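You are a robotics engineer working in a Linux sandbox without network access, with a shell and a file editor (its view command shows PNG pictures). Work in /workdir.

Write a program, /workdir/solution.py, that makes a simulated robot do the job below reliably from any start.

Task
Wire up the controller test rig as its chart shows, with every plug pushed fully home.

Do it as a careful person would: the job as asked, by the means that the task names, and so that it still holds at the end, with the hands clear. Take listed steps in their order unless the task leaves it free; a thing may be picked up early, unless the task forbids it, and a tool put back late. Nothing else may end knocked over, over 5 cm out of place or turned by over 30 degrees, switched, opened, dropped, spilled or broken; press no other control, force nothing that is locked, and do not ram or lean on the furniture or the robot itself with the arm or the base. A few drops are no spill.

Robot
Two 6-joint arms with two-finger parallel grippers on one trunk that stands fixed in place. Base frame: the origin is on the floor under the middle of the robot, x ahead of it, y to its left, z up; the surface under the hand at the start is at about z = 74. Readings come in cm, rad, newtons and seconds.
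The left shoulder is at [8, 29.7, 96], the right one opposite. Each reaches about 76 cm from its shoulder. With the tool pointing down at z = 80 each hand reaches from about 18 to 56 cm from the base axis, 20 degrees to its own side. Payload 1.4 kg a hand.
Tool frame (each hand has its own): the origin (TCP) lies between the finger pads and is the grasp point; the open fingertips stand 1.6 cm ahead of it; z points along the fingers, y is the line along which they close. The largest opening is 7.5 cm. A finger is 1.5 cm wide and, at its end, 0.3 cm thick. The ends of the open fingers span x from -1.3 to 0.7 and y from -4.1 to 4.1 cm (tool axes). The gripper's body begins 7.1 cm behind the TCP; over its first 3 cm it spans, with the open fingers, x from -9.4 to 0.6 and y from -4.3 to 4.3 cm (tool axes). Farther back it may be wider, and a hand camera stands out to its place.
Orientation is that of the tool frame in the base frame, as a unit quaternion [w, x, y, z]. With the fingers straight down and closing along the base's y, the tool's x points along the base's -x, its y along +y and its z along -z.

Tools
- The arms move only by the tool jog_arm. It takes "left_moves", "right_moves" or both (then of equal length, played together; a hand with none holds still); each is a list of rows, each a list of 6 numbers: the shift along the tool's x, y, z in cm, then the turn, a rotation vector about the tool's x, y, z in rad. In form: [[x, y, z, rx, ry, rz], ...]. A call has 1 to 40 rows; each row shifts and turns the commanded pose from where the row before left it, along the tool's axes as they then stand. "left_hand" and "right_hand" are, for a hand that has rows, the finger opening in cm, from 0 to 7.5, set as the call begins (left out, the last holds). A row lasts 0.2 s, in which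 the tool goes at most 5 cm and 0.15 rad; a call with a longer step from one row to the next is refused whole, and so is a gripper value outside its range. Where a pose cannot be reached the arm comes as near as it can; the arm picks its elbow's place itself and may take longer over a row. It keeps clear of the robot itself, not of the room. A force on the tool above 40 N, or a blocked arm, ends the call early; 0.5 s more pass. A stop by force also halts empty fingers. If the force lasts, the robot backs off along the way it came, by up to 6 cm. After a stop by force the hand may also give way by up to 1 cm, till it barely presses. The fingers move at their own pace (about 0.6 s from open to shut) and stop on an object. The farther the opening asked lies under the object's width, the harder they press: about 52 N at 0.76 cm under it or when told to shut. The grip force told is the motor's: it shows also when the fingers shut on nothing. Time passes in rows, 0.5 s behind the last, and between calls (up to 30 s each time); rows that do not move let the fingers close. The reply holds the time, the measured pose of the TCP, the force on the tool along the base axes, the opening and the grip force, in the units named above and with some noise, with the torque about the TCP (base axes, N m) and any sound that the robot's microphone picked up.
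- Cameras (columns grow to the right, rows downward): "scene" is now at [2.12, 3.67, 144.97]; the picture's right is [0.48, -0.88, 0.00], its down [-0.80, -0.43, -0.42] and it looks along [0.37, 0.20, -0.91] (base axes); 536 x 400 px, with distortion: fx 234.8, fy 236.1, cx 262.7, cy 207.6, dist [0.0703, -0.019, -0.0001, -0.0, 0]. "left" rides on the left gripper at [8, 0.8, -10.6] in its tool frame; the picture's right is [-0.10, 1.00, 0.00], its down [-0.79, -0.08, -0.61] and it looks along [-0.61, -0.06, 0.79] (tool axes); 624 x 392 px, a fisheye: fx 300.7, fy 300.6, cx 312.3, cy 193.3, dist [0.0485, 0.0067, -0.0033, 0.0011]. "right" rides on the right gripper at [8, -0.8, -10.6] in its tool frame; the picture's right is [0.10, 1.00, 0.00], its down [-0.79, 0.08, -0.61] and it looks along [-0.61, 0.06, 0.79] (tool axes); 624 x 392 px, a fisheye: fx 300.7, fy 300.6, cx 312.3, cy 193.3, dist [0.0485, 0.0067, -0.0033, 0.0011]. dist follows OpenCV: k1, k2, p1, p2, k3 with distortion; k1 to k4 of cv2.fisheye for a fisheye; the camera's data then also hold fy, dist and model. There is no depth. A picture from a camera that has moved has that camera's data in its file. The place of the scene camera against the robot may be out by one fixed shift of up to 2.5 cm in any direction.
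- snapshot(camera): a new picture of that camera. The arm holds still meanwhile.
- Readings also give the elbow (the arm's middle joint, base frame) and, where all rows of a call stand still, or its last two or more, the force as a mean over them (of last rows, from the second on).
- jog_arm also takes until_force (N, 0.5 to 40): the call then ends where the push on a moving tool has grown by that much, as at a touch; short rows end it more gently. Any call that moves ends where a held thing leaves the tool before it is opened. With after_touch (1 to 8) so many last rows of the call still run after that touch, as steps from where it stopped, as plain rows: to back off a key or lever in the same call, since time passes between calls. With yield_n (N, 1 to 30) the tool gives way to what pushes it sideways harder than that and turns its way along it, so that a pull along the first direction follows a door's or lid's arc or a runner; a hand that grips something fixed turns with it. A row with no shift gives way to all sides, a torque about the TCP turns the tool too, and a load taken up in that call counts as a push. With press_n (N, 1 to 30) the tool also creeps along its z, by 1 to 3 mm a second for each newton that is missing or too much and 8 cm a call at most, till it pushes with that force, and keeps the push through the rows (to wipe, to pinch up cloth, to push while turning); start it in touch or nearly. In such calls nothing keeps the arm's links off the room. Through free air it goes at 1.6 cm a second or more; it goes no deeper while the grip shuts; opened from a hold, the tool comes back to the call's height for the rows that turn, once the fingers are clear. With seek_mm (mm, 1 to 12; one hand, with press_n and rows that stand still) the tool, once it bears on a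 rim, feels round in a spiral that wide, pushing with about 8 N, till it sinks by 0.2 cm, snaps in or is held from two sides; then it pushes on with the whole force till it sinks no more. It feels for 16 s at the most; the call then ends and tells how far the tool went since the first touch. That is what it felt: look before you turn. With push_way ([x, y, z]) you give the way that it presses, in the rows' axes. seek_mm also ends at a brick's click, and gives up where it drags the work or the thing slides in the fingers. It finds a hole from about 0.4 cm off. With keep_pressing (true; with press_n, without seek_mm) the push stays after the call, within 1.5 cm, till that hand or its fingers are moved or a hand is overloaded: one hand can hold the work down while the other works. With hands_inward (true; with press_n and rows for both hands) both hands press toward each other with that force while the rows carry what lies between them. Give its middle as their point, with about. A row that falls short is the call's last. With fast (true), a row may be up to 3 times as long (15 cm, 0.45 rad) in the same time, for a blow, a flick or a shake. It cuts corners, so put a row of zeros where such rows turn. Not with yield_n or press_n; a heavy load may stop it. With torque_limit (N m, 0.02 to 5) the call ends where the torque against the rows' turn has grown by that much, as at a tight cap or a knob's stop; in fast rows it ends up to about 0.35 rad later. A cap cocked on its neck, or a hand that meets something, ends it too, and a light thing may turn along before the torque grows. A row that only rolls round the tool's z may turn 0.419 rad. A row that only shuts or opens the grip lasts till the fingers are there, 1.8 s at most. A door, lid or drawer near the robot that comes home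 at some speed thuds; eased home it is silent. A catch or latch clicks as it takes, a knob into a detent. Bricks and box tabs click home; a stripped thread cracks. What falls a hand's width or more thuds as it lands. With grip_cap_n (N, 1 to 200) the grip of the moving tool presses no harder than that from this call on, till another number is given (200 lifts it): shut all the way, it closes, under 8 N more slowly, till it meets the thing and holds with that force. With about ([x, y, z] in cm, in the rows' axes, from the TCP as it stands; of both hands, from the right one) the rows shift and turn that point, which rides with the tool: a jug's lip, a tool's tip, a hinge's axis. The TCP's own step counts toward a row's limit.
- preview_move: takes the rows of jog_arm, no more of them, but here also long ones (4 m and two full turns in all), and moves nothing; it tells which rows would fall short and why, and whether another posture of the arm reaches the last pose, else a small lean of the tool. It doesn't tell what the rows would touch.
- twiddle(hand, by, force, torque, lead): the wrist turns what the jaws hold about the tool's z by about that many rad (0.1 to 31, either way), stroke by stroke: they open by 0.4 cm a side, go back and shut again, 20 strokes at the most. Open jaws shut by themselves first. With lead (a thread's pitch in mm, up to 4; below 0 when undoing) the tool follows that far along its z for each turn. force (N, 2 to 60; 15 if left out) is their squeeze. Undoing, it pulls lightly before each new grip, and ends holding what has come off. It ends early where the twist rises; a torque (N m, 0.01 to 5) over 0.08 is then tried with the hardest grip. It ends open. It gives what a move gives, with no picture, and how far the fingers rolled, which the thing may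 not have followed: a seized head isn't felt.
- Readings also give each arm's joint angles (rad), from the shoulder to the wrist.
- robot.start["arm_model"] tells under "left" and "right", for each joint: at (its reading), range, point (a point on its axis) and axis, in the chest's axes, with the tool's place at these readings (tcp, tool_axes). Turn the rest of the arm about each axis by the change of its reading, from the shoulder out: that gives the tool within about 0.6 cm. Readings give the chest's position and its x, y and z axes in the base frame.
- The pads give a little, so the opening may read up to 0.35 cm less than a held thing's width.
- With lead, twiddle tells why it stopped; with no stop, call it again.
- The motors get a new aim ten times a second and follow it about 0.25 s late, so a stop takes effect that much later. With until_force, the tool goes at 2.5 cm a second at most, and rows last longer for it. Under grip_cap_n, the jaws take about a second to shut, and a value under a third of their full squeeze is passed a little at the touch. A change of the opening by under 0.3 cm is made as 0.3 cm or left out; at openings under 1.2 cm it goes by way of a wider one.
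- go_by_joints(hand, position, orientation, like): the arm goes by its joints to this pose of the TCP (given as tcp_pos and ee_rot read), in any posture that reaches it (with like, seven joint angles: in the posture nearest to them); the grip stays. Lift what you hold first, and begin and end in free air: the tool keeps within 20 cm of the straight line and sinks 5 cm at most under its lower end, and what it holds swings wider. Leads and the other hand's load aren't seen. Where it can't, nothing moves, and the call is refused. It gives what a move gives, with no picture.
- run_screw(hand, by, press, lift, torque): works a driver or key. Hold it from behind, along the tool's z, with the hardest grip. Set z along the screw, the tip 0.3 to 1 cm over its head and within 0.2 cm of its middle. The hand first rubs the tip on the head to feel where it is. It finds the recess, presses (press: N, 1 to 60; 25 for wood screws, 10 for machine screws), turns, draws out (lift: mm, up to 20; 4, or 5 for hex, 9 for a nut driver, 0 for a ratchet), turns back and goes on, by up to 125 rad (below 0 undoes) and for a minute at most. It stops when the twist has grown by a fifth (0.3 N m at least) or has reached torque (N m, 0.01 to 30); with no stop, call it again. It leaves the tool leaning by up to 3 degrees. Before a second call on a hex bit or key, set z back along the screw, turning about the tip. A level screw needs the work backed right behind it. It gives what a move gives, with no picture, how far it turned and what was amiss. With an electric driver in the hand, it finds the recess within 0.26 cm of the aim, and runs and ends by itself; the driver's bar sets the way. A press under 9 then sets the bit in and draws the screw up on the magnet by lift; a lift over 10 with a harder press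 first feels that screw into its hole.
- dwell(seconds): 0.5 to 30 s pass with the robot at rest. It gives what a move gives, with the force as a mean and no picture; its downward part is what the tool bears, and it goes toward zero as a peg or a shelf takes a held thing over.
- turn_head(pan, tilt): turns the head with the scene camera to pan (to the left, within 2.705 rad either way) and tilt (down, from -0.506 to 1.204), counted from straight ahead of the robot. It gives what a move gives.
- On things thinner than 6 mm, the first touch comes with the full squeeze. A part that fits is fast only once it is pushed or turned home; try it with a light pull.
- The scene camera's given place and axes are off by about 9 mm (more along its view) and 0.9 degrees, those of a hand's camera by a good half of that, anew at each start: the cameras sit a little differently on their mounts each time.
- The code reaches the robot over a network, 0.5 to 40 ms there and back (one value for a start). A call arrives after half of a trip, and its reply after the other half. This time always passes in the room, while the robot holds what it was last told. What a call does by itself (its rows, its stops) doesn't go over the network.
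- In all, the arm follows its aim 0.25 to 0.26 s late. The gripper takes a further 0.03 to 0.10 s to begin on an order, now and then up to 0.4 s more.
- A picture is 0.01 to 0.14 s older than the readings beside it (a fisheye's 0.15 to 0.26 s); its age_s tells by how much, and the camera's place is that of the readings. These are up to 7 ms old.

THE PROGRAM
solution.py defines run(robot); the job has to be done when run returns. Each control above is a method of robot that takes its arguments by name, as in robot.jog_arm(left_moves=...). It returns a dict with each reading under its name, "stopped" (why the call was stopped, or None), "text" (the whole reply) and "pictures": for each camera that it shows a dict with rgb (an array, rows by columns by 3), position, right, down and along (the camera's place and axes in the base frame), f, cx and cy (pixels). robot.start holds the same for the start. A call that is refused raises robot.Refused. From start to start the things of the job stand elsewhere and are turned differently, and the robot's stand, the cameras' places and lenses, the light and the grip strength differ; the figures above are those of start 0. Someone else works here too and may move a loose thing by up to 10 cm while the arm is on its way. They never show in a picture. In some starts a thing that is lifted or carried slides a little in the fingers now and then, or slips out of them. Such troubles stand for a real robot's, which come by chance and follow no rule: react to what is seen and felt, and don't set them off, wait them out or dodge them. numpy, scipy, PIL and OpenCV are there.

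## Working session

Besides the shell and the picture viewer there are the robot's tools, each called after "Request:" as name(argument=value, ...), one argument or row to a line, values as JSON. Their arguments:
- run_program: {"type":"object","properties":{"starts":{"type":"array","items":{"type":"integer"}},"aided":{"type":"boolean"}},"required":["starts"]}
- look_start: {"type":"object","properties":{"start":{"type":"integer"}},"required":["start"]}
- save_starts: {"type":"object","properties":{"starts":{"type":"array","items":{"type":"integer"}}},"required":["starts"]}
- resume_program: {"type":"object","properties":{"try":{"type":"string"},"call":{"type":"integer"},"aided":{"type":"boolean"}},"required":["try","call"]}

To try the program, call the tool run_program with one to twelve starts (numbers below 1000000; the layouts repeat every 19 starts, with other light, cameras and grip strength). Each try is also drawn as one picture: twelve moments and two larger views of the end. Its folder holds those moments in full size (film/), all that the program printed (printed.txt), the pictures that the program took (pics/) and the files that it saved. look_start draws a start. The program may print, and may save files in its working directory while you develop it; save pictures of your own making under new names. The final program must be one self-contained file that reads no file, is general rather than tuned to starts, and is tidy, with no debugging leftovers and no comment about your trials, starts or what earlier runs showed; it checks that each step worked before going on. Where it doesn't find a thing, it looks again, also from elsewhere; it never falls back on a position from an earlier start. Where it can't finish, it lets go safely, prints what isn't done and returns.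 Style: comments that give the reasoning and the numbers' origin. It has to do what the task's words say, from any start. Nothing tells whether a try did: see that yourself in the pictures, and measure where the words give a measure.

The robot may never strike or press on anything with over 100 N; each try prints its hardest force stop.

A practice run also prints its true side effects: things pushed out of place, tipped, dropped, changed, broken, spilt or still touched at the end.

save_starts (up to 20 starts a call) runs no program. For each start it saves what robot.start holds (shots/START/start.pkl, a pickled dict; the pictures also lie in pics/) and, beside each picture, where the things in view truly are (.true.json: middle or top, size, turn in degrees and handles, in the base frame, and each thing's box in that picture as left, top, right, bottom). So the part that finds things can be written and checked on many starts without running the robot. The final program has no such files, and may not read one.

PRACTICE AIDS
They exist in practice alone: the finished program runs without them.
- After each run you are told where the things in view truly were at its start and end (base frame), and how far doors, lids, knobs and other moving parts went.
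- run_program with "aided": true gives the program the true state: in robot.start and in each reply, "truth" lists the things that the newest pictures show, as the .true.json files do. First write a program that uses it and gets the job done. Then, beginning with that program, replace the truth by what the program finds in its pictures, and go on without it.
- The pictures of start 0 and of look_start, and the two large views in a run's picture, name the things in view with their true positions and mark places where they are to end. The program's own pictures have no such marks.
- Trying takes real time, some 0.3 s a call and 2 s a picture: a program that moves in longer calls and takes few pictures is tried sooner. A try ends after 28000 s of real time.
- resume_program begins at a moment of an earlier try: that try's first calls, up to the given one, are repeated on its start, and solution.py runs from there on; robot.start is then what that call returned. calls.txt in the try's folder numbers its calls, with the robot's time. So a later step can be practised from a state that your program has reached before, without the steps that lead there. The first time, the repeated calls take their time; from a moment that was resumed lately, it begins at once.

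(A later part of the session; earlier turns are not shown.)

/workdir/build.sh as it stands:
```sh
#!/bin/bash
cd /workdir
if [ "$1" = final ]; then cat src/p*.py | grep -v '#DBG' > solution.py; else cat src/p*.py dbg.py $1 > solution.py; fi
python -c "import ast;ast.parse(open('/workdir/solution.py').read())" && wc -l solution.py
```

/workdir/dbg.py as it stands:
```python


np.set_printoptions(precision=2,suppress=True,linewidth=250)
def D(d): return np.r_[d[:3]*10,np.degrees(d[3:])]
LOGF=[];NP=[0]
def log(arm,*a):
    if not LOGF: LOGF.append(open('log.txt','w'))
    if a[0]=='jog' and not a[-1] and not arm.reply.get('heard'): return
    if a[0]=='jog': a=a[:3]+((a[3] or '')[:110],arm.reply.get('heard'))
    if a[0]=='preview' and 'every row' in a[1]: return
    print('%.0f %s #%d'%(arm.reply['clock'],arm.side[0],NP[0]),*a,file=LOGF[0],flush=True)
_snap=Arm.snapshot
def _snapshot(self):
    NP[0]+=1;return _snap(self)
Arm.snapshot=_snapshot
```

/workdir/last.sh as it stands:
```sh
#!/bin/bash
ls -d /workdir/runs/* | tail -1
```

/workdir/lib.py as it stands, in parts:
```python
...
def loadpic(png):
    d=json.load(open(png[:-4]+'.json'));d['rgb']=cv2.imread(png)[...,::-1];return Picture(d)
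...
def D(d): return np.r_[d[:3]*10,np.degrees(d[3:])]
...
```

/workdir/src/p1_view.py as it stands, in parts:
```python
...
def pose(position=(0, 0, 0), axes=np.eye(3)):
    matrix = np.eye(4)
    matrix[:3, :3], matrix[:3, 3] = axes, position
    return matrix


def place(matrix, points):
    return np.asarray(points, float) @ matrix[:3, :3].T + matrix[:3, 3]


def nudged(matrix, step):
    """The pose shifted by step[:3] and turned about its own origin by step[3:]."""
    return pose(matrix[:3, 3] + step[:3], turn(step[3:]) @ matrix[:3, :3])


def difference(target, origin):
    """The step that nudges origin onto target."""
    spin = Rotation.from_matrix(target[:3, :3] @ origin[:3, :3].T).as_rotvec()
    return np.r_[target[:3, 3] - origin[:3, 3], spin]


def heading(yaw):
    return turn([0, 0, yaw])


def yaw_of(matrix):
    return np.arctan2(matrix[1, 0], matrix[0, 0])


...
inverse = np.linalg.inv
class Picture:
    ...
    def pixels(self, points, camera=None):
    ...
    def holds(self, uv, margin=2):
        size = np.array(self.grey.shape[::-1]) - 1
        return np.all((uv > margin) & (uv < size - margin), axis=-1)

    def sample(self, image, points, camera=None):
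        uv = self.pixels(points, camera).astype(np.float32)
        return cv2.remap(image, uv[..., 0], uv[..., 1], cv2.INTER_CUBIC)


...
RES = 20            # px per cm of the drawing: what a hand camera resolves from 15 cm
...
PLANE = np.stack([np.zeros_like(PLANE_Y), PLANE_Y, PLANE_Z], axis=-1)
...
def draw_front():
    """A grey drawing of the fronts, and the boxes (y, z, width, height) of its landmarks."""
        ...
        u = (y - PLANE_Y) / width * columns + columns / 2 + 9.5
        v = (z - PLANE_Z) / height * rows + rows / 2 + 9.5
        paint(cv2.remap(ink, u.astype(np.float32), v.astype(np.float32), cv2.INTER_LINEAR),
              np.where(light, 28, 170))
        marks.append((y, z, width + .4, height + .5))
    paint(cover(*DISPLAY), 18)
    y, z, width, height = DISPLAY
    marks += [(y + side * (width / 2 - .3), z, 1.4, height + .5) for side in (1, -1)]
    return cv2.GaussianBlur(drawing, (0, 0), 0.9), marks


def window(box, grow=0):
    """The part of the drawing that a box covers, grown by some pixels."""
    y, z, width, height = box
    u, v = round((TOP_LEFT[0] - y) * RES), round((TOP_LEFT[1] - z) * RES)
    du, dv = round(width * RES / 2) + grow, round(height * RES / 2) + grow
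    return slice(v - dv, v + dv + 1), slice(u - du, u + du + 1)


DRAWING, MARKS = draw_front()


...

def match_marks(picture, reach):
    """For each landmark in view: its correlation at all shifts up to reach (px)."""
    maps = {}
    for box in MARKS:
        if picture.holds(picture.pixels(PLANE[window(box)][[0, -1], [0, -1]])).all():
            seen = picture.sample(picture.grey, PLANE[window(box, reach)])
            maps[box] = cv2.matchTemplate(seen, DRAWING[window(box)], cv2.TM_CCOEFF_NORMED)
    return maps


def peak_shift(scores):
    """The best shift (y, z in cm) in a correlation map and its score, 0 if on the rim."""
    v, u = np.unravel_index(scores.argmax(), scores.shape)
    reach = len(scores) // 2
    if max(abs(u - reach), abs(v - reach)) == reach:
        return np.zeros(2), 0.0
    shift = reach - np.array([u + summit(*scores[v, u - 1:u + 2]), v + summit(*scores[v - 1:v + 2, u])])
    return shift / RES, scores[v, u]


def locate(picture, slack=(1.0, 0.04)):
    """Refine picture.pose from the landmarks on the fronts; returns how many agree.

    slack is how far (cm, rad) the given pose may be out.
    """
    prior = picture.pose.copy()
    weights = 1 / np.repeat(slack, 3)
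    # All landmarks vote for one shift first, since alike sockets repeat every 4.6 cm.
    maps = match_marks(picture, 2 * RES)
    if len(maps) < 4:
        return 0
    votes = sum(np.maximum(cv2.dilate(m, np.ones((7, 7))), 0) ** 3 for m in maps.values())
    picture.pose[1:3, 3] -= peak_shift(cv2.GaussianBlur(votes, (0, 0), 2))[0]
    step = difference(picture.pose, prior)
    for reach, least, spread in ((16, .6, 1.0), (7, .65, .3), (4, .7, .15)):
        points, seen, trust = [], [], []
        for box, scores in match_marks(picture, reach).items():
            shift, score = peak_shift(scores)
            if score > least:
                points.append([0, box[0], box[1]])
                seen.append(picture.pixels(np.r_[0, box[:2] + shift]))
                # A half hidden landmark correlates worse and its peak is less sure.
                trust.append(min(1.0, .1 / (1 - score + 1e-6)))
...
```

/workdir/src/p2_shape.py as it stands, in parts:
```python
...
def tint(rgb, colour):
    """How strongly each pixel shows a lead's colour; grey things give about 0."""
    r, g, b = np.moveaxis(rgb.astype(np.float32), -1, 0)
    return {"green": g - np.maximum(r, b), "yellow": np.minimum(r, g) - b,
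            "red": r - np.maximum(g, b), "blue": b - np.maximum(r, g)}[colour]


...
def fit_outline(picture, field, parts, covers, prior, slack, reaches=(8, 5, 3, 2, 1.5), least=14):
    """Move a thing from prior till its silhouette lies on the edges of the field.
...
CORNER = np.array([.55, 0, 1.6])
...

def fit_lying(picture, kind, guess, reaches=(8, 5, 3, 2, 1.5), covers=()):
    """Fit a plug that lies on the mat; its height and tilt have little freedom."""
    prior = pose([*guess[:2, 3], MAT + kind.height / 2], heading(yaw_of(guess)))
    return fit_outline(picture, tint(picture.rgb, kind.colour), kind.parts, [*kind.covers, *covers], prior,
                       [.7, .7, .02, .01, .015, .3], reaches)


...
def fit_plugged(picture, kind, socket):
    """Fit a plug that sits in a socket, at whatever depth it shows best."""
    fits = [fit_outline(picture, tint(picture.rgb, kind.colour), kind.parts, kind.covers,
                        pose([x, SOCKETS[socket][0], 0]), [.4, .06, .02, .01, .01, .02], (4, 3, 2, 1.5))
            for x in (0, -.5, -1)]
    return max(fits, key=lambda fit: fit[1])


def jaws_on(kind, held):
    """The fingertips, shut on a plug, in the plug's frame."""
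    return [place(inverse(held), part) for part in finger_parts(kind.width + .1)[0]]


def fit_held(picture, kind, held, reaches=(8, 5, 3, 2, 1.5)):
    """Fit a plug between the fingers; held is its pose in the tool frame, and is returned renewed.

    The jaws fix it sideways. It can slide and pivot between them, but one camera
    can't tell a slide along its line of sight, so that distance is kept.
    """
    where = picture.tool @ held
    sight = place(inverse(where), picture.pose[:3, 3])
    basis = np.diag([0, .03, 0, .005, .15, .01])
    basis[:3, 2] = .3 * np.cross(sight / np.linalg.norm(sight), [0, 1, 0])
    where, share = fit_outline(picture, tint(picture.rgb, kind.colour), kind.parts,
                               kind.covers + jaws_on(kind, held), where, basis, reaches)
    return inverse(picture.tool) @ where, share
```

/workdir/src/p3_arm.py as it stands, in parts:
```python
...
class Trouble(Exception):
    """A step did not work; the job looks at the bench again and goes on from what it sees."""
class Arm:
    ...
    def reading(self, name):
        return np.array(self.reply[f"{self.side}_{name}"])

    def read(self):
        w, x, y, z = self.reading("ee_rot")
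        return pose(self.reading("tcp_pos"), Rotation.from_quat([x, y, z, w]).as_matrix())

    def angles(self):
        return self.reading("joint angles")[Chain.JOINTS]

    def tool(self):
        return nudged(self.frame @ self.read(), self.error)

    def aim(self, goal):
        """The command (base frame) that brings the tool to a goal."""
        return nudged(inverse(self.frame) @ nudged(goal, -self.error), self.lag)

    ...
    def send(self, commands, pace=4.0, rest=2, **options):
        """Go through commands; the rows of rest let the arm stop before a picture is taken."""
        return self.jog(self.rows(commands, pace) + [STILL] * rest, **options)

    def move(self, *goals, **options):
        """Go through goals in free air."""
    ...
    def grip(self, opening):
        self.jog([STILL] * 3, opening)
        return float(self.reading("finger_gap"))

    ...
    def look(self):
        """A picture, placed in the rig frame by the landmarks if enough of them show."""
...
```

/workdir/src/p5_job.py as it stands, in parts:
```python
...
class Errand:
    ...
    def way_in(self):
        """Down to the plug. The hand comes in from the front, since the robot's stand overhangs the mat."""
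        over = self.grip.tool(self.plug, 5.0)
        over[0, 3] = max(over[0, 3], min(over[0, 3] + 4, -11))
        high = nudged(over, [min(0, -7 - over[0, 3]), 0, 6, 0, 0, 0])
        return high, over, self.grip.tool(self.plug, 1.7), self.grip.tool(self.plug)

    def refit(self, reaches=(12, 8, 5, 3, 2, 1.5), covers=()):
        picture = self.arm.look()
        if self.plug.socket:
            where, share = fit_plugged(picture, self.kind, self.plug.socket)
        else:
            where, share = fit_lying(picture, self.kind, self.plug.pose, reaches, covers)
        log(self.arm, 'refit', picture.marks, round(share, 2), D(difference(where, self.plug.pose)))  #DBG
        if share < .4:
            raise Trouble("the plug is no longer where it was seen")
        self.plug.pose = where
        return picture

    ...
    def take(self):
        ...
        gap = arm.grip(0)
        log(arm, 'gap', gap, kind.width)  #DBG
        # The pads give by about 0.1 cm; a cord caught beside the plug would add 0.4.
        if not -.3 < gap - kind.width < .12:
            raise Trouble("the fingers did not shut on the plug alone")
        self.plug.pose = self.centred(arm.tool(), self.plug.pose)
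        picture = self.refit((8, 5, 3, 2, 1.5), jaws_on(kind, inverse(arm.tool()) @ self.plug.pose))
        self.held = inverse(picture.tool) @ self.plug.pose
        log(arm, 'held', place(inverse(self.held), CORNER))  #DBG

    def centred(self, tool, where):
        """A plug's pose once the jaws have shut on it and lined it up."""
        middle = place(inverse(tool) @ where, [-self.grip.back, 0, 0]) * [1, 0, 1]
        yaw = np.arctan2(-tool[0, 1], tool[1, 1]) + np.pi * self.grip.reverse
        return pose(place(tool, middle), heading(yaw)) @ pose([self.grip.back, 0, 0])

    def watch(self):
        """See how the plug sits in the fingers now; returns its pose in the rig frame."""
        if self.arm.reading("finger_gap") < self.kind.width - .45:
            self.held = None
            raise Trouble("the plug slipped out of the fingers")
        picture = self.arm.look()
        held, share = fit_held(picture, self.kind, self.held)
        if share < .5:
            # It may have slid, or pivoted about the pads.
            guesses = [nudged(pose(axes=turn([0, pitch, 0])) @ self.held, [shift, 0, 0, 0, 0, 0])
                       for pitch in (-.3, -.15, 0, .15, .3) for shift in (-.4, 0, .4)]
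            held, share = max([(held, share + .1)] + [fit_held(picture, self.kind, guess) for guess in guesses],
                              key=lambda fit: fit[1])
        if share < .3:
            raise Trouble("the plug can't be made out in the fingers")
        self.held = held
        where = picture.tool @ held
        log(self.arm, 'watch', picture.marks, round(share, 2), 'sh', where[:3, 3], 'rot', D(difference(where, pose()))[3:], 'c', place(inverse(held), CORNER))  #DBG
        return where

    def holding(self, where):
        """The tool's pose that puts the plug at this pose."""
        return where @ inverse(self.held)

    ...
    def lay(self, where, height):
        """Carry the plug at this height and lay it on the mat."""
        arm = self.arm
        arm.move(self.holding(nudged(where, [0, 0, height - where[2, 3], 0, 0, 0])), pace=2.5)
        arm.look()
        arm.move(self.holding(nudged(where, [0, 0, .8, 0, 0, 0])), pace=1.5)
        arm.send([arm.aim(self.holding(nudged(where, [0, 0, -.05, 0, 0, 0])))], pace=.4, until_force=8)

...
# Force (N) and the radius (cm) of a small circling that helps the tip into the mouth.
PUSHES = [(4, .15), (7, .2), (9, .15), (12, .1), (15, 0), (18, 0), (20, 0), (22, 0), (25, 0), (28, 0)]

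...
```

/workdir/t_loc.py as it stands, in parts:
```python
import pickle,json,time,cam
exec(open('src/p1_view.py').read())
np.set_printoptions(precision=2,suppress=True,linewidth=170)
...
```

View /workdir/v/a.png

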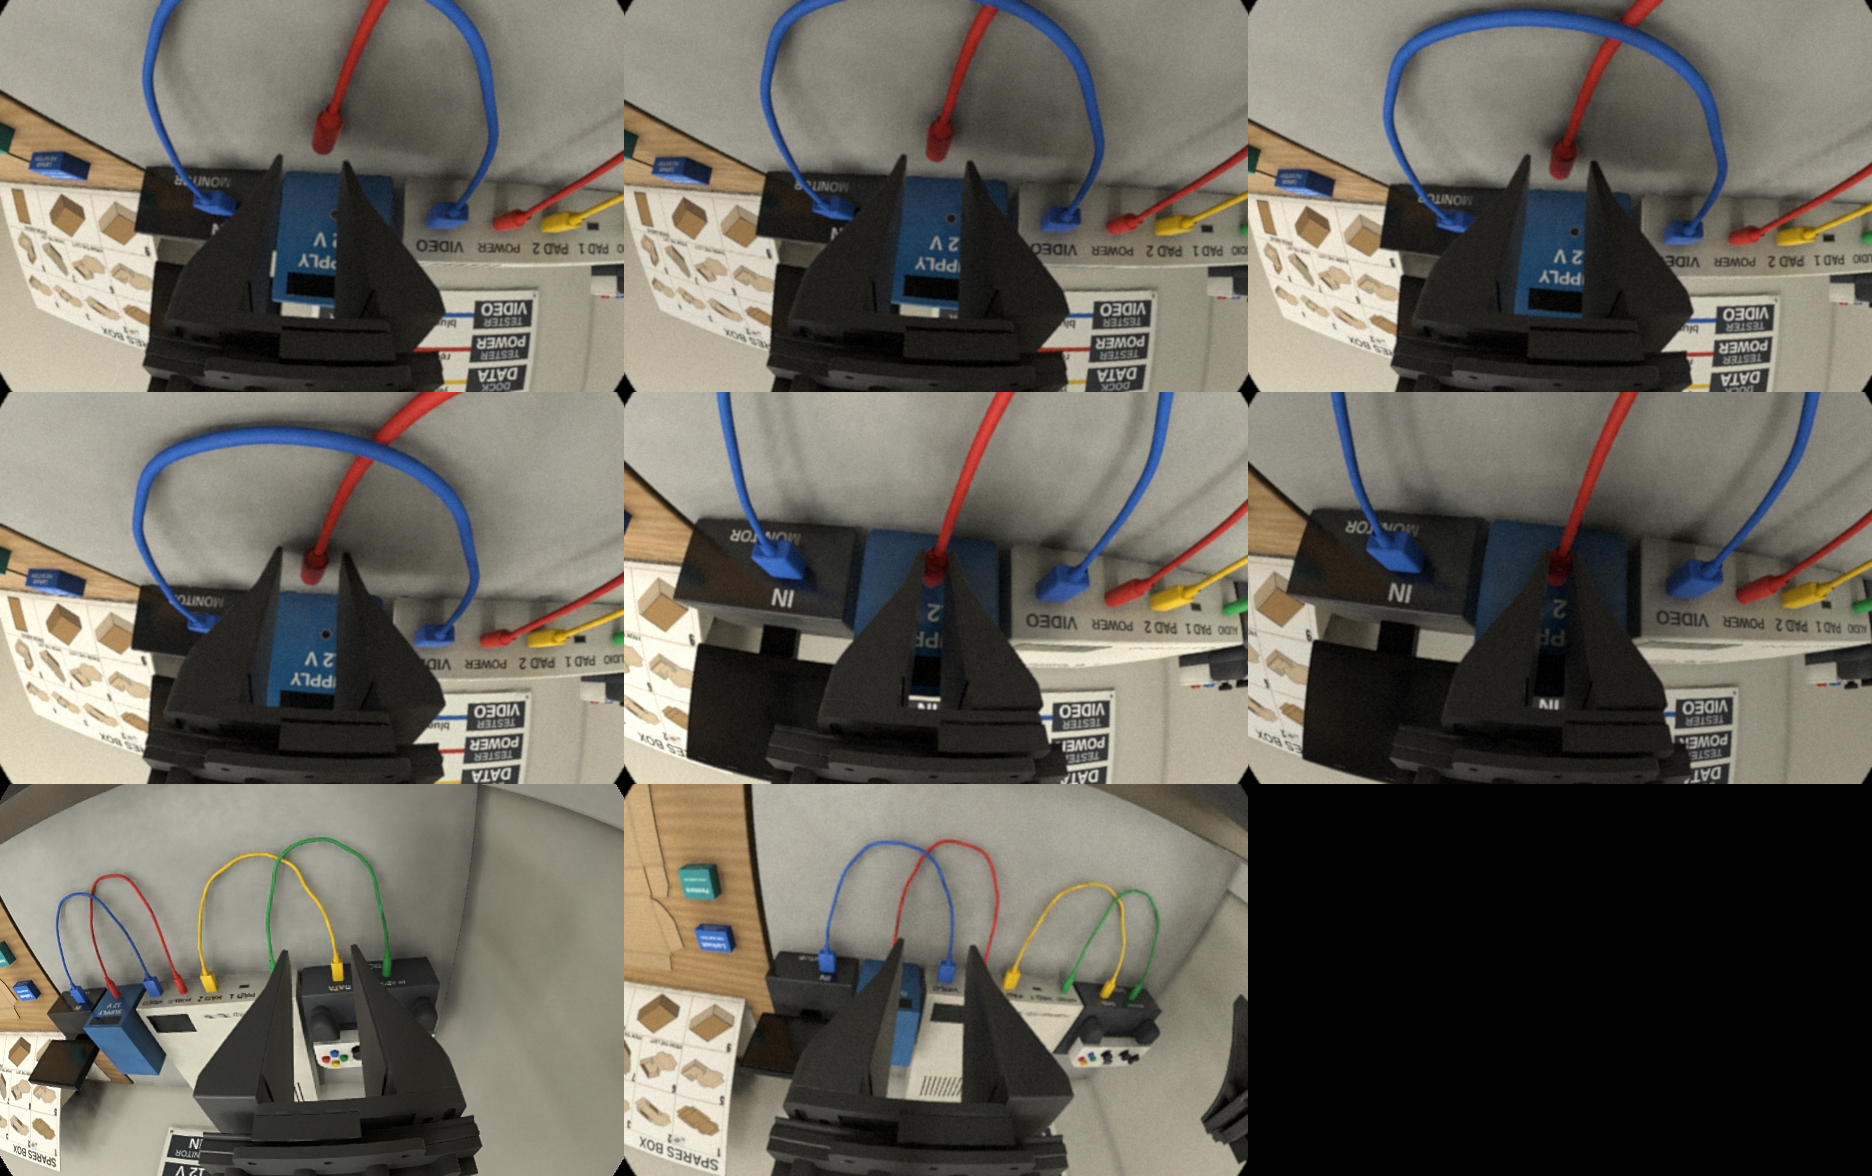

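```bash
cd /workdir && grep -rhoE "stopped in row[^']{0,400}" runs/*/printed.txt runs/*/log.txt 2>/dev/null | sed -E 's/row [0-9]+/row N/' | sort | uniq -c | sort -rn | head -8 | cut -c1-500
```

```text
      7 stopped in row N (left hand): the force on the tool changed by as much as was asked; the commanded pose now lies on the row
      5 stopped in row N (left hand): the force on the tool changed by as much as was asked; the commanded pose now li None
      2 stopped in row N (right hand): the force on the tool changed by as much as was asked; the commanded pose now lies on the row
      2 stopped in row N (right hand): the force on the tool changed by as much as was asked; the commanded pose now l None
      1 stopped in row N (right hand): the force on the tool passed its limit at 40 N (the readings are from after the stop); the commanded pose is now the measured one None [-3.6  4.   5.9] [-30.65, 2.13, 16.98] [
      1 stopped in row N (right hand): the force on the tool passed its limit at 40 N (the readings are from after the stop); the commanded pose is now the measured one
      1 stopped in row N (right hand): the force on the tool passed its limit at 40 N (the readings are from after the None
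      1 stopped in row N (left hand): the force on the tool passed its limit at 50 N (the readings are from after the stop); the commanded pose is now the measured one F [ 0.9 -0.5  5.9] [ 0.27 -0.62  0.  ] sh [-4.   -1.37 -2.  ] true [-3.8 -1.7 -2.7] rot [-1.08 17.35  3.58] c [-1.74  0.19 -0.66]
```

View /workdir/runs/013_start8/film/10_473s.png

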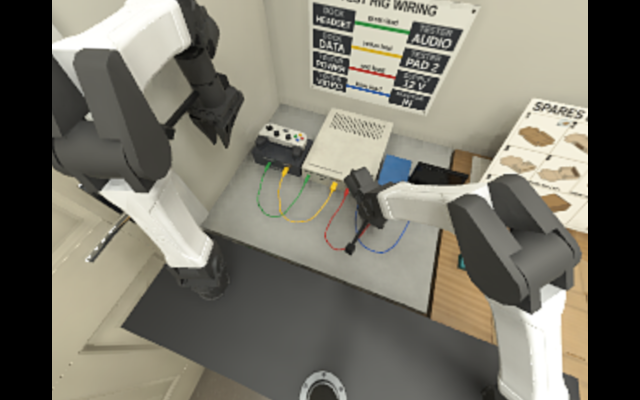

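```bash
cd /workdir && d=$(./last.sh) && cat > t1.py <<EOF
import re,numpy as np
tot=np.zeros(2);seq=[]
for l in open('$d/log.txt'):
    if 'CHOSEN' in l: tot=np.zeros(2);seq=[];P=[];name=l.split()[1:2]+l.split()[4:7]
    num=lambda s:np.array(s.split(),float)
    if ' refit ' in l:
        v=num(re.search(r'\[(.*?)\]',l).group(1));tot+=v[:2]/10;seq.append(round(tot[0],2))
    if ' push ' in l:
        m=re.findall(r'\[(.*?)\]',l);P.append('%s:%.2f(%.0f,%.0f)'%(l.split()[4],num(m[0])[0],*num(m[2])[[0,2]]))
    if 'RESULT' in l:
        v=num(re.search(r'\[(.*?)\]',l).group(1));print(name,'res',v[0],'top-view res',round(v[0]-tot[0],2),[float(s) for s in seq]);print('    ',' '.join(P))
EOF
python t1.py
```

```text
['l', 'audio', 'AUDIO', 'True'] res 0.0 top-view res -0.03 [-0.03, -0.09, -0.13, -0.11, 0.03]
     4:0.50(-1,-1) 7:0.64(-7,-2) 9:0.92(-6,-4) 12:1.05(-12,-2) 15:1.15(-17,2) 18:1.48(-13,-5)
['l', 'slim', 'DATA', 'True'] res 0.02 top-view res 0.03 [-0.0, -0.01, 0.0, -0.03, -0.06, -0.01]
     4:0.09(-4,-1) 7:0.14(-3,-1) 9:0.14(-8,-3) 12:0.16(-10,-2) 15:0.17(-10,-3) 18:0.33(-15,-6) 20:0.38(-14,-2) 22:0.42(-18,-2) 25:0.73(-18,-4)
['l', 'audio', 'HEADSET', 'True'] res -0.62 top-view res 0.0 [-0.03, -0.26, -0.34, -0.56, -0.62]
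     4:-0.30(-4,-2) 7:0.15(-5,-2) 9:0.34(-11,3) 12:0.45(-14,5) 15:0.85(-17,1)
['l', 'wide', 'PAD', '2'] res 0.17 top-view res 0.01 [0.02, 0.06, 0.03, 0.09, 0.06, 0.16]
     4:0.43(-3,0) 7:0.50(-4,-2) 9:0.54(-8,-0) 12:0.68(-14,2) 15:0.72(-16,0) 18:0.79(-19,-0) 20:1.17(-14,-4)
['r', 'video', 'IN', 'True'] res 0.25 top-view res 0.03 [0.07, 0.02, -0.03, -0.08, -0.1, -0.13, 0.22]
     4:0.54(-5,-1) 7:0.72(-7,2) 9:0.76(-12,4) 12:0.81(-11,2) 15:0.82(-16,-1) 18:0.83(-16,-1) 20:0.85(-16,-1) 22:0.87(-16,-3) 25:1.25(-15,-9)
['l', 'barrel', 'POWER', 'True'] res 0.12 top-view res -0.0 [0.07, 0.05, 0.21, 0.25, 0.15, 0.44, 0.52, 0.52, 0.12]
     4:0.50(-3,2) 7:0.62(-6,2) 9:0.73(-8,1) 12:0.78(-14,4) 15:0.82(-13,5) 18:0.84(-17,5) 20:1.23(-16,1)
['l', 'video', 'VIDEO', 'True'] res -0.45 top-view res -0.06 [-0.06, -0.18, -0.13, -0.13, -0.05, -0.23, -0.39]
     4:-0.09(-9,8) 7:0.08(-11,6) 9:0.10(-15,9) 12:0.15(-17,9) 15:0.16(-19,8) 18:0.54(-20,4)
['r', 'barrel', '12', 'V'] res 0.11 top-view res -0.28 [0.01, -0.15, -0.14, -0.22, -0.24, 0.39]
     4:0.62(-4,0) 7:0.79(-6,-1) 9:0.87(-8,0) 12:0.97(-8,1) 15:0.97(-12,-2) 18:0.98(-13,-1) 20:1.00(-20,-3) 22:1.03(-15,1) 25:1.05(-24,-0) 28:1.06(-19,3)
```

```bash
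cd /workdir && python - <<'EOF'
s=open('src/p1_view.py').read()
old=s[s.index('def match_marks'):s.index('def peak_shift')]
new='''def match_marks(picture, reach):
    """For each landmark in view: its correlation at all shifts up to reach (px)."""
    maps = {}
    for box in MARKS:
        if picture.holds(picture.pixels(PLANE[window(box)][[0, -1], [0, -1]])).all():
            # The drawing is blurred as much as the camera's 0.8 px blur this spot of the front.
            uv = picture.pixels([0, *box[:2]] + np.diag([0, 1.0, 1.0]))
            blur = np.clip(BLUR * RES / np.linalg.norm(uv[1:] - uv[0], axis=1), .7, 6)
            drawn = cv2.GaussianBlur(DRAWING[window(box, 12)], (0, 0), blur[0], sigmaY=blur[1])[12:-12, 12:-12]
            seen = picture.sample(picture.grey, PLANE[window(box, reach)])
            maps[box] = cv2.matchTemplate(seen, drawn, cv2.TM_CCOEFF_NORMED)
    return maps


'''
s=s.replace(old,new).replace('return cv2.GaussianBlur(drawing, (0, 0), 0.9), marks','return drawing, marks').replace('DRAWING, MARKS = draw_front()','DRAWING, MARKS = draw_front()\nBLUR = .8')
open('src/p1_view.py','w').write(s)
EOF
cat > t2.py <<'EOF'
import lib
from lib import *
d='runs/013_start8/pics/'
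fs=sorted(f for f in os.listdir(d) if f.endswith('png') and 'scene' not in f)
fr={'left':np.array([-48.24,-14.92,-77.52]),'right':np.array([-46.88,-15.86,-77.57])}
for B in (.01,.6,.8,1.0,1.2):
    lib.BLUR=B
    err={'left':np.r_[.22,.35,.13,np.radians([-1.01,-.52,.03])],'right':np.r_[-.2,1.1,-.3,np.radians([-3.87,2.5,2.83])]}
    out=[];near=[]
    for i,f in enumerate(fs[2:]):
        side=f[4:-4];p=loadpic(d+f);base=pose(fr[side])@p.read
        if base[2,3]<20 and i%6: continue
        p.pose=nudged(base,err[side]);n=locate(p)
        if n>=5: err[side]=difference(p.pose,base)
        (out if base[2,3]>=20 else near).append('%s%d'%(side[0],n))
    print(B,' '.join(out));print('    near',' '.join(near))
EOF
python t2.py
```

```text
0.01 l15 l15 r7 r0 l14 r8 l0 r9 l14 r9 l15 r8 l0 r8 l0 r0 l12 r0 l13 r4 l12 r5 l8 r4 l10 r0 l9 r0 l10 r0 l10 r0 l11 r0
    near l23 l7 l18 l16 l19 l12 l11 l11 l0 l10 l9 l11 l15 l15 r11 r13 r13 r13 l12 l6 l14 l15 l15 r8 r10 l14 l12 l12 l12 r7 r8 r8 r10 r9 r8
0.6 l21 l19 r16 r0 l20 r18 l0 r17 l20 r17 l19 r16 l0 r15 l0 r0 l17 r0 l16 r11 l16 r13 l14 r13 l15 r0 l15 r0 l15 r4 l15 r4 l13 r9
    near l25 l7 l18 l16 l20 l12 l11 l11 l0 l10 l9 l12 l15 l15 r13 r15 r13 r13 l13 l6 l14 l15 l15 r8 r10 l14 l12 l12 l12 r7 r8 r9 r10 r9 r8
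0.8 l20 l20 r16 r0 l20 r18 l0 r17 l19 r17 l19 r15 l0 r15 l0 r0 l17 r0 l16 r11 l16 r13 l14 r13 l15 r0 l15 r0 l15 r4 l15 r4 l13 r9
    near l25 l7 l18 l16 l20 l12 l11 l11 l0 l10 l9 l12 l15 l15 r13 r15 r13 r13 l13 l6 l14 l15 l15 r8 r10 l14 l12 l12 l12 r7 r8 r9 r11 r9 r8
1.0 l20 l20 r16 r0 l20 r18 l0 r18 l19 r17 l20 r16 l0 r15 l0 r0 l18 r2 l16 r11 l17 r13 l15 r13 l16 r0 l15 r0 l16 r4 l16 r4 l14 r9
    near l23 l7 l18 l16 l20 l12 l11 l11 l0 l10 l9 l12 l15 l15 r13 r15 r13 r13 l12 l6 l14 l15 l15 r8 r10 l14 l12 l12 l12 r7 r8 r9 r11 r9 r8
1.2 l20 l20 r16 r0 l19 r18 l0 r17 l19 r17 l19 r16 l0 r15 l0 r0 l18 r0 l17 r11 l17 r13 l14 r13 l16 r0 l15 r0 l16 r4 l16 r4 l14 r8
    near l23 l7 l18 l16 l20 l11 l11 l10 l0 l10 l9 l11 l15 l15 r13 r15 r13 r13 l12 l6 l14 l15 l15 r8 r10 l13 l12 l12 l12 r7 r8 r9 r11 r9 r8
```

```bash
cd /workdir && python - <<'EOF'
s=open('src/p1_view.py').read()
s=s.replace('\nBLUR = .8','').replace('np.clip(BLUR * RES','np.clip(.8 * RES')
s=s.replace('maps = match_marks(picture, 2 * RES)','maps = match_marks(picture, 4 * RES)')
s=s.replace('((16, .6, 1.0), (7, .65, .3), (4, .7, .15))','((20, .7, 1.5), (14, .65, 1.0), (7, .65, .3), (4, .7, .15))')
open('src/p1_view.py','w').write(s)
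EOF
cat > t2.py <<'EOF'
import lib
from lib import *
d='runs/013_start8/pics/'
fs=sorted(f for f in os.listdir(d) if f.endswith('png') and 'scene' not in f)
fr={'left':np.array([-48.24,-14.92,-77.52]),'right':np.array([-46.88,-15.86,-77.57])}
err={'left':np.r_[.22,.35,.13,np.radians([-1.01,-.52,.03])],'right':np.r_[-.2,1.1,-.3,np.radians([-3.87,2.5,2.83])]}
t=time.time()
for i,f in enumerate(fs[2:]):
    side=f[4:-4];p=loadpic(d+f);base=pose(fr[side])@p.read
    if base[2,3]<20 and i%3: continue
    p.pose=nudged(base,err[side]);g=p.pose.copy();n=locate(p)
    if n>=5: err[side]=difference(p.pose,base)
    if base[2,3]>=20 or n<7 or np.abs(D(difference(p.pose,g))[3:]).max()>2: print(f,n,base[:3,3].round(),D(difference(p.pose,g)),D(err[side]))
print(time.time()-t)
EOF
python t2.py
```

```text
007_left.png 20 [-25.  16.  30.] [-0.2  -0.81 -1.2   0.15 -1.07  0.88] [-0.41 -0.85 -1.64 -0.82 -1.74  0.85]
009_left.png 20 [-20.  17.  32.] [ 0.11 -0.11  0.16  0.03 -0.21  0.01] [-0.31 -0.96 -1.47 -0.79 -1.94  0.85]
015_right.png 16 [-26. -17.  30.] [-0.48  3.87 -1.5   1.5  -0.87  0.29] [-0.62  4.02 -1.45 -2.45  1.53  3.17]
017_right.png 16 [-21. -17.  31.] [-0.21  3.87 -3.41  1.02 -2.27 -0.67] [-0.83  7.89 -4.86 -1.49 -0.75  2.46]
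022_left.png 20 [-25.  17.  30.] [-1.72  0.83  0.26 -0.27  0.47 -0.27] [-2.02 -0.13 -1.21 -1.07 -1.47  0.59]
023_right.png 18 [-25. -18.  30.] [ 1.11 -4.44  4.75 -0.79  2.76  0.56] [ 0.29  3.45 -0.11 -2.22  2.02  3.06]
074_left.png 18 [-25.  16.  30.] [ 2.03 -1.36 -1.17  0.05 -1.61  1.13] [-0.64 -0.69 -0.99 -0.88 -1.52  0.71]
075_right.png 17 [-24. -18.  30.] [ 0.51 -0.36 -0.1   0.16  0.02 -0.01] [ 0.8   3.09 -0.21 -2.05  2.03  3.06]
135_left.png 19 [-24.  16.  30.] [ 2.32 -1.01 -0.22 -0.   -1.1   0.67] [-1.53  0.24 -1.6  -0.98 -1.69  0.94]
136_right.png 17 [-24. -17.  29.] [-0.31  0.25  0.35 -0.02  0.05  0.04] [ 0.49  3.33  0.13 -2.07  2.08  3.11]
145_left.png 0 [-18.  20.   2.] [0. 0. 0. 0. 0. 0.] [-1.53  0.24 -1.6  -0.98 -1.69  0.94]
152_left.png 0 [-18.  20.   4.] [0. 0. 0. 0. 0. 0.] [-1.53  0.24 -1.6  -0.98 -1.69  0.94]
187_left.png 19 [-24.  17.  30.] [ 0.72 -0.83 -0.51  0.11 -0.68  0.34] [-1.26 -0.39 -1.18 -1.03 -1.58  0.73]
188_right.png 15 [-24. -17.  30.] [-1.56 -0.24 -1.27  0.02 -0.29  0.04] [-1.07  3.09 -1.13 -2.06  1.79  3.14]
239_left.png 19 [-24.  17.  31.] [ 1.28 -2.3  -1.6  -0.21 -1.96  1.43] [-1.05 -0.6  -0.64 -0.88 -1.46  0.8 ]
240_right.png 15 [-24. -17.  30.] [ 0.6   0.61  0.56 -0.07  0.09 -0.17] [-0.48  3.71 -0.57 -2.13  1.89  2.97]
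297_left.png 17 [-25.  17.  30.] [-1.85  0.38 -0.59 -0.16 -0.11 -0.11] [-2.9  -0.22 -1.24 -1.04 -1.57  0.69]
298_right.png 14 [-25. -17.  29.] [ 3.24  1.4  -2.03  1.06 -0.93 -0.37] [ 1.    2.58 -1.07 -2.41  1.84  2.84]
315_left.png 6 [-22.  -0.   1.] [ 0.55 -0.25  1.55 -0.08 -0.01  0.13] [ 0.52  1.46  3.15 -0.84 -0.06  0.14]
358_left.png 17 [-24.  16.  31.] [-2.41 -1.69 -2.17 -0.03 -1.32  1.03] [-1.64 -0.38 -0.89 -0.87 -1.55  0.86]
359_right.png 13 [-24. -17.  29.] [-1.84  0.78  0.08  0.34 -0.16  0.34] [-0.84  3.36 -0.99 -2.08  1.67  3.18]
364_right.png 8 [-21.  -9.   6.] [-0.99 -8.28 -2.21 -2.46  1.06 -1.  ] [-1.83 -4.92 -3.2  -4.49  2.81  2.17]
390_left.png 16 [-25.  17.  30.] [-0.07 -0.13  0.05 -0.14  0.1  -0.28] [-1.71 -0.51 -0.84 -1.01 -1.44  0.58]
391_right.png 11 [-25. -16.  30.] [-1.27  6.14  1.15  1.67  0.09  0.03] [ 1.31  3.12 -0.77 -2.57  1.79  2.85]
444_left.png 16 [-23.  16.  31.] [-1.91 -2.36 -0.07 -0.07 -1.01  1.21] [-1.17 -0.69  0.24 -0.81 -1.41  0.91]
445_right.png 13 [-24. -17.  29.] [-0.87  1.29  1.34  0.39  0.31  0.11] [ 0.44  4.41  0.56 -2.17  2.09  2.97]
450_right.png 7 [-18. -12.   6.] [-3.13 -8.47 -5.04 -2.18 -0.12 -0.45] [-2.69 -4.06 -4.48 -4.34  2.03  2.48]
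455_left.png 14 [-25.  17.  30.] [-1.56  0.5  -2.18 -0.3  -0.21 -0.43] [-2.73 -0.19 -1.94 -1.13 -1.61  0.48]
456_right.png 13 [-25. -16.  30.] [ 2.55  7.58  3.62  1.9  -0.13  0.47] [-0.14  3.52 -0.86 -2.45  1.84  2.98]
470_left.png 15 [-25.  17.  30.] [ 0.56 -0.26  1.62  0.18  0.13  0.16] [-2.17 -0.45 -0.32 -0.95 -1.49  0.64]
471_right.png 9 [-25. -15.  30.] [ 0.38 10.11  3.7   1.84 -0.15  0.69] [-0.2   4.77 -1.16 -2.54  1.72  2.92]
479_left.png 15 [-25.  17.  30.] [ 0.52  0.13 -0.37 -0.04  0.1  -0.06] [-1.64 -0.32 -0.69 -0.99 -1.39  0.58]
480_right.png 13 [-25. -16.  30.] [-1.98 -0.23 -0.31  0.   -0.21 -0.05] [-2.18  4.53 -1.47 -2.54  1.51  2.86]
511_left.png 15 [-25.  17.  30.] [-0.62  0.3  -1.11 -0.15 -0.21 -0.03] [-2.27 -0.01 -1.8  -1.14 -1.59  0.55]
512_right.png 9 [-25. -16.  30.] [ 0.54  8.26  1.01  1.96 -0.84  0.79] [ 1.06  3.01 -0.14 -2.55  1.99  3.17]
521_left.png 15 [-25.  17.  30.] [-0.63 -0.02 -0.21  0.02 -0.08  0.02] [-2.9  -0.03 -2.01 -1.12 -1.68  0.57]
522_right.png 11 [-25. -16.  30.] [ 0.06  0.72  1.05  0.05  0.14 -0.2 ] [ 1.11  3.73  0.91 -2.49  2.14  2.98]
528_right.png 9 [-21. -15.   3.] [ 0.03 -9.03 -4.45 -2.13 -0.34 -0.65] [ 1.14 -5.3  -3.54 -4.61  1.87  2.28]
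579_left.png 13 [-25.  17.  30.] [ 1.07 -1.13  2.    0.16  0.33  0.13] [-1.83 -1.16 -0.01 -0.96 -1.35  0.71]
580_right.png 9 [-26. -17.  30.] [ 1.22  5.07  0.78  1.35 -0.19 -0.06] [ 0.2   4.28 -0.81 -2.56  1.69  3.08]
12.31837010383606
```

```bash
cd /workdir && python - <<'EOF'
s=open('src/p2_shape.py').read()
old=s[s.index('def fit_held'):]
new='''def fit_near(picture, kind, where, covers=(), reaches=(12, 8, 5, 3, 2, 1.5)):
    """Fit a lying plug from close by, at the distance that a view from above gave.

    A leant hand's camera grazes the mat, so 1 mm in its height would make 3 mm in
    distance. The plug's height is left free instead, and the hand goes by that.
    """
    sight = place(inverse(where), picture.pose[:3, 3])
    rise = np.cross(sight, [0, 1, 0]) * [.2, 0, 1]
    basis = np.diag([0, .7, 0, .01, .03, .3])
    basis[:3, 2] = .3 * rise / np.linalg.norm(rise)
    return fit_outline(picture, tint(picture.rgb, kind.colour), kind.parts, [*kind.covers, *covers],
                       where, basis, reaches)


'''+old
s=s.replace(old,new)
s=s.replace('''def fit_lying(picture, kind, guess, reaches=(8, 5, 3, 2, 1.5), covers=()):''','''def fit_lying(picture, kind, guess, reaches):''')
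s=s.replace('''kind.parts, [*kind.covers, *covers], prior,
                       [.7, .7, .02, .01, .015, .3], reaches)''','''kind.parts, kind.covers, prior,
                       [.7, .7, .02, .01, .015, .3], reaches)''')
open('src/p2_shape.py','w').write(s)

s=open('src/p5_job.py').read()
old=s[s.index('    def refit('):s.index('    def centred(')]
new='''    def confirm(self):
        """From above the plug: is it still where it was seen? Someone may have moved it."""
        picture = self.arm.look()
        if not self.plug.socket:
            where, share = fit_lying(picture, self.kind, self.plug.pose, (12, 8, 5, 3, 2, 1.5))
            log(self.arm, 'confirm', picture.marks, round(share, 2), D(difference(where, self.plug.pose)))  #DBG
            if share > .5 and np.linalg.norm(where[:3, 3] - self.plug.pose[:3, 3]) > .3:
                self.plug.pose = where
        self.refit(picture)

    def refit(self, picture, covers=()):
        if self.plug.socket:
            where, share = fit_plugged(picture, self.kind, self.plug.socket)
        else:
            where, share = fit_near(picture, self.kind, self.plug.pose, covers)
        log(self.arm, 'refit', picture.marks, round(share, 2), D(difference(where, self.plug.pose)))  #DBG
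        if share < .4 or abs(where[2, 3] - self.plug.pose[2, 3]) > .6:
            raise Trouble("the plug is no longer where it was seen")
        self.plug.pose = where

    def off_aim(self, above):
        """How far the fingers are from their place: along the plug, across it and upward."""
        corners = [place(tool, CORNER) for tool in (self.arm.tool(), self.grip.tool(self.plug, above))]
        return (corners[0] - corners[1]) @ heading(yaw_of(self.plug.pose))

    def take(self):
        arm, kind = self.arm, self.kind
        opening = self.grip.opening(kind)
        arm.move(*self.way_in()[:2], opening=opening)
        self.confirm()
        play = (opening - kind.width) / 2
        for above in (1.7, .8):
            for _ in range(4):
                arm.move(self.grip.tool(self.plug, above), pace=2.0)
                self.refit(arm.look())
                along, across, _ = self.off_aim(above)
                log(arm, 'hover', above, self.off_aim(above))  #DBG
                if abs(across) < .35 * play and abs(along) < .15 * (1 + above):
                    break
        # The plugs are 1 cm high, so the fingertips have to touch the mat. The soft arm
        # presses with about 1 N for each mm that its command lies too low.
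        for _ in range(3):
            drop = np.clip(self.off_aim(0)[2] + .08 * (not self.plug.socket), 0, 1.3)
            arm.send([nudged(arm.command, [0, 0, -drop, 0, 0, 0])], pace=.3)
            self.refit(arm.look())
            log(arm, 'down', self.off_aim(0), arm.reading('ft_force'))  #DBG
            if self.off_aim(0)[2] < .14:
                break
        gap = arm.grip(0)
        log(arm, 'gap', gap, kind.width)  #DBG
        # The pads give by about 0.1 cm; a cord caught beside the plug would add 0.4.
        if not -.3 < gap - kind.width < .12:
            raise Trouble("the fingers did not shut on the plug alone")
        picture = arm.look()
        self.plug.pose = self.centred(picture.tool, self.plug.pose)
        self.refit(picture, jaws_on(kind, inverse(picture.tool) @ self.plug.pose))
        self.held = inverse(picture.tool) @ self.plug.pose
        log(arm, 'held', place(inverse(self.held), CORNER))  #DBG

'''
s=s.replace(old,new)
s=s.replace('''        if share < .5:
            # It may have slid''','''        if share < .7:
            # It may have slid''')
s=s.replace('''        self.held = held
        where = picture.tool @ held
''','''        # A poor fit that lands far off has more likely caught on something behind the plug.
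        if share > .7 or np.linalg.norm(difference(held, self.held)[3:]) < .1:
            self.held = held
        where = picture.tool @ self.held
''').replace("place(inverse(held), CORNER))  #DBG\n        return where","place(inverse(self.held), CORNER))  #DBG\n        return where")
s=s.replace("arm.send([arm.aim(self.holding(nudged(where, [0, 0, -.05, 0, 0, 0])))], pace=.4, until_force=8)","arm.look()\n        arm.send([arm.aim(self.holding(where))], pace=.3)")
s=s.replace("PUSHES = [(4, .15), (7, .2), (9, .15), (12, .1), (15, 0), (18, 0), (20, 0), (22, 0), (25, 0), (28, 0)]","PUSHES = [(4, .15), (8, .2), (12, .15), (16, .15), (19, .2), (22, .2), (25, .25), (28, .25)]")
open('src/p5_job.py','w').write(s)
s=open('dbg.py').read()
s=s.replace("(a[3] or '')[:110],arm.reply.get('heard'))","(a[3] or '')[:300],arm.reply.get('heard'),arm.reading('ft_force'),arm.reading('wrist_torque'),arm.tool()[:3,3],arm.angles())")
open('dbg.py','w').write(s)
EOF
cat > sub.py <<'EOF'

WIRING={k:v for k,v in WIRING.items() if k in ('12 V','POWER','IN','VIDEO')}
EOF
./build.sh sub.py
```

```text
1265 solution.py
```

Request:
run_program(
  starts=[8,3],
)

```text
start 8: the program ran to its end; ended at 839 s after 710 calls; force stops 3, the hardest at 47 N; side effects: none; picture: runs/014_start8/film.png
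truly, at the start (base frame, cm): green lead middle [31.2, 38.5, 74.2]; green audio plug middle [41.0, 45.5, 74.5], turned -77.0 degrees; green audio plug middle [43.1, 36.6, 74.5], turned -77.0 degrees; yellow lead middle [32.1, 26.6, 74.2]; yellow slim data plug middle [43.7, 27.9, 74.5], turned -107.0 degrees; yellow wide data plug middle [41.2, 19.0, 74.5], turned -107.0 degrees; red lead middle [27.3, 8.6, 74.2]; red barrel plug middle [39.1, 9.8, 74.6], turned -107.0 degrees; red barrel plug middle [36.3, 1.0, 74.6], turned -107.0 degrees; blue lead middle [29.2, -9.1, 74.2]; blue video plug middle [39.5, -3.2, 74.6], turned -83.0 degrees; blue video plug middle [40.6, -12.3, 74.6], turned -83.0 degrees; door lever middle [8.9, 52.2, 102.1], turned to -0.0 degrees (shut 0.0, open 40.0); stick module carton middle [37.0, -28.6, 75.0], turned -90.0 degrees; battery carton middle [46.0, -28.6, 74.9], turned -90.0 degrees; spares box left side middle [29.0, -37.2, 74.1], turned to 0.0 degrees (shut 90.0, open 0.0)
truly, at the end (base frame, cm): green lead middle [31.2, 38.5, 74.2]; green audio plug middle [41.0, 45.5, 74.5], turned -77.0 degrees; green audio plug middle [43.1, 36.6, 74.5], turned -77.0 degrees; yellow lead middle [32.1, 26.6, 74.2]; yellow slim data plug middle [43.7, 27.9, 74.5], turned -107.0 degrees; yellow wide data plug middle [41.2, 19.0, 74.5], turned -107.0 degrees; red lead middle [38.9, 4.0, 76.5]; red barrel plug middle [46.9, 9.9, 77.2], turned -90.0 degrees; red barrel plug middle [46.7, -2.2, 77.2], turned -87.0 degrees; blue lead middle [36.4, -2.3, 75.4]; blue video plug middle [46.8, 5.3, 77.2], turned -90.0 degrees; blue video plug middle [46.7, -10.4, 77.2], turned -94.0 degrees; stick module carton middle [37.0, -28.6, 75.0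], turned -90.0 degrees; battery carton middle [46.0, -28.6, 74.9], turned -90.0 degrees; door lever middle [8.9, 52.2, 102.1], turned to -0.0 degrees (shut 0.0, open 40.0); spares box left back ear middle [37.3, -37.2, 74.1], turned to 0.0 degrees (shut 90.0, open 0.0)
truly, parts that move: door lever turns from 0 (shut) to 40 (open) degrees: -0 at the start, -0 to -0 on the way, -0 at the end; spares box left side turns from 90 (shut) to 0 (open) degrees: 0 at the start, 0 to 0 on the way, 0 at the end; spares box left back ear turns from 90 (shut) to 0 (open) degrees: 0 at the start, 0 to 0 on the way, 0 at the end; spares box left lid wing turns from 90 (shut) to 0 (open) degrees: 0 at the start, 0 to 0 on the way, 0 at the end
blue lead: the fingers did not shut on the plug alone
red lead: the plug did not go home in POWER
red lead: with this grip the hand would meet the device
blue lead: the fingers did not shut on the plug alone
blue lead: the plug did not go home in VIDEO
blue lead: the plug did not go home in VIDEO
blue lead: the plug did not go home in VIDEO
All plugs are home.

start 3: the program crashed; ended at 445 s after 384 calls; force stops 3, the hardest at 45 N; side effects: none; picture: runs/014_start3/film.png
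truly, at the start (base frame, cm): green lead middle [30.4, 39.5, 74.2]; green audio plug middle [41.0, 45.1, 74.5], turned -85.0 degrees; green audio plug middle [41.9, 36.0, 74.5], turned -85.0 degrees; yellow lead middle [26.2, 18.5, 74.2]; yellow slim data plug middle [35.3, 25.8, 74.5], turned -75.0 degrees; yellow wide data plug middle [37.9, 17.0, 74.5], turned -75.0 degrees; red lead middle [31.0, 4.9, 74.2]; red barrel plug middle [41.7, 9.2, 74.6], turned -88.0 degrees; red barrel plug middle [42.0, 0.0, 74.6], turned -88.0 degrees; blue lead middle [28.3, -11.1, 74.2]; blue video plug middle [35.0, -1.4, 74.6], turned -58.0 degrees; blue video plug middle [39.9, -9.2, 74.6], turned -58.0 degrees; door lever middle [8.9, 52.2, 102.1], turned to -0.0 degrees (shut 0.0, open 40.0); stick module carton middle [37.0, -28.6, 75.0], turned -90.0 degrees; battery carton middle [46.0, -28.6, 74.9], turned -90.0 degrees; spares box left side middle [29.0, -37.2, 74.1], turned to 0.0 degrees (shut 90.0, open 0.0)
truly, at the end (base frame, cm): green lead middle [30.4, 39.5, 74.2]; green audio plug middle [41.0, 45.1, 74.5], turned -85.0 degrees; green audio plug middle [41.9, 36.0, 74.5], turned -85.0 degrees; yellow lead middle [26.2, 18.5, 74.2]; yellow slim data plug middle [35.3, 25.8, 74.5], turned -75.0 degrees; yellow wide data plug middle [37.9, 17.0, 74.5], turned -75.0 degrees; red lead middle [38.9, 6.5, 77.1]; red barrel plug middle [46.9, 9.9, 77.2], turned -90.0 degrees; red barrel plug middle [46.8, -2.0, 77.2], turned -93.0 degrees; blue lead middle [36.5, -2.5, 75.5]; blue video plug middle [46.8, 5.3, 77.2], turned -90.0 degrees; blue video plug middle [46.8, -10.5, 77.2], turned -90.0 degrees; door lever middle [8.9, 52.2, 102.1], turned to -0.0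 degrees (shut 0.0, open 40.0); stick module carton middle [37.0, -28.6, 75.0], turned -90.0 degrees; battery carton middle [46.0, -28.6, 74.9], turned -90.0 degrees; spares box left back ear middle [37.3, -37.2, 74.1], turned to 0.0 degrees (shut 90.0, open 0.0)
truly, parts that move: door lever turns from 0 (shut) to 40 (open) degrees: -0 at the start, -0 to -0 on the way, -0 at the end; spares box left side turns from 90 (shut) to 0 (open) degrees: 0 at the start, 0 to 0 on the way, 0 at the end; spares box left back ear turns from 90 (shut) to 0 (open) degrees: 0 at the start, 0 to 0 on the way, 0 at the end; spares box left lid wing turns from 90 (shut) to 0 (open) degrees: 0 at the start, 0 to 0 on the way, 0 at the end
blue lead: the fingers did not shut on the plug alone
blue lead: with this grip the hand would meet the device
blue lead: the plug did not go home in IN
Traceback (most recent call last):
  File "solution.py", line 1248, in run
    Job(robot).run()
    ~~~~~~~~~~~~~~^^
  File "solution.py", line 1238, in run
    plugs = self.survey()
  File "solution.py", line 1084, in survey
    pictures = self.look_round(view)
  File "solution.py", line 1056, in look_round
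    arm.move(pose([x, y * arm.sign, 20], hand_axes(lean)), opening=3.0)
    ~~~~~~~~^^^^^^^^^^^^^^^^^^^^^^^^^^^^^^^^^^^^^^^^^^^^^^^^^^^^^^^^^^^
  File "solution.py", line 674, in move
    raise Trouble(f"the {self.side} arm did not get where it was sent")
<run_path>.Trouble: the right arm did not get where it was sent
```

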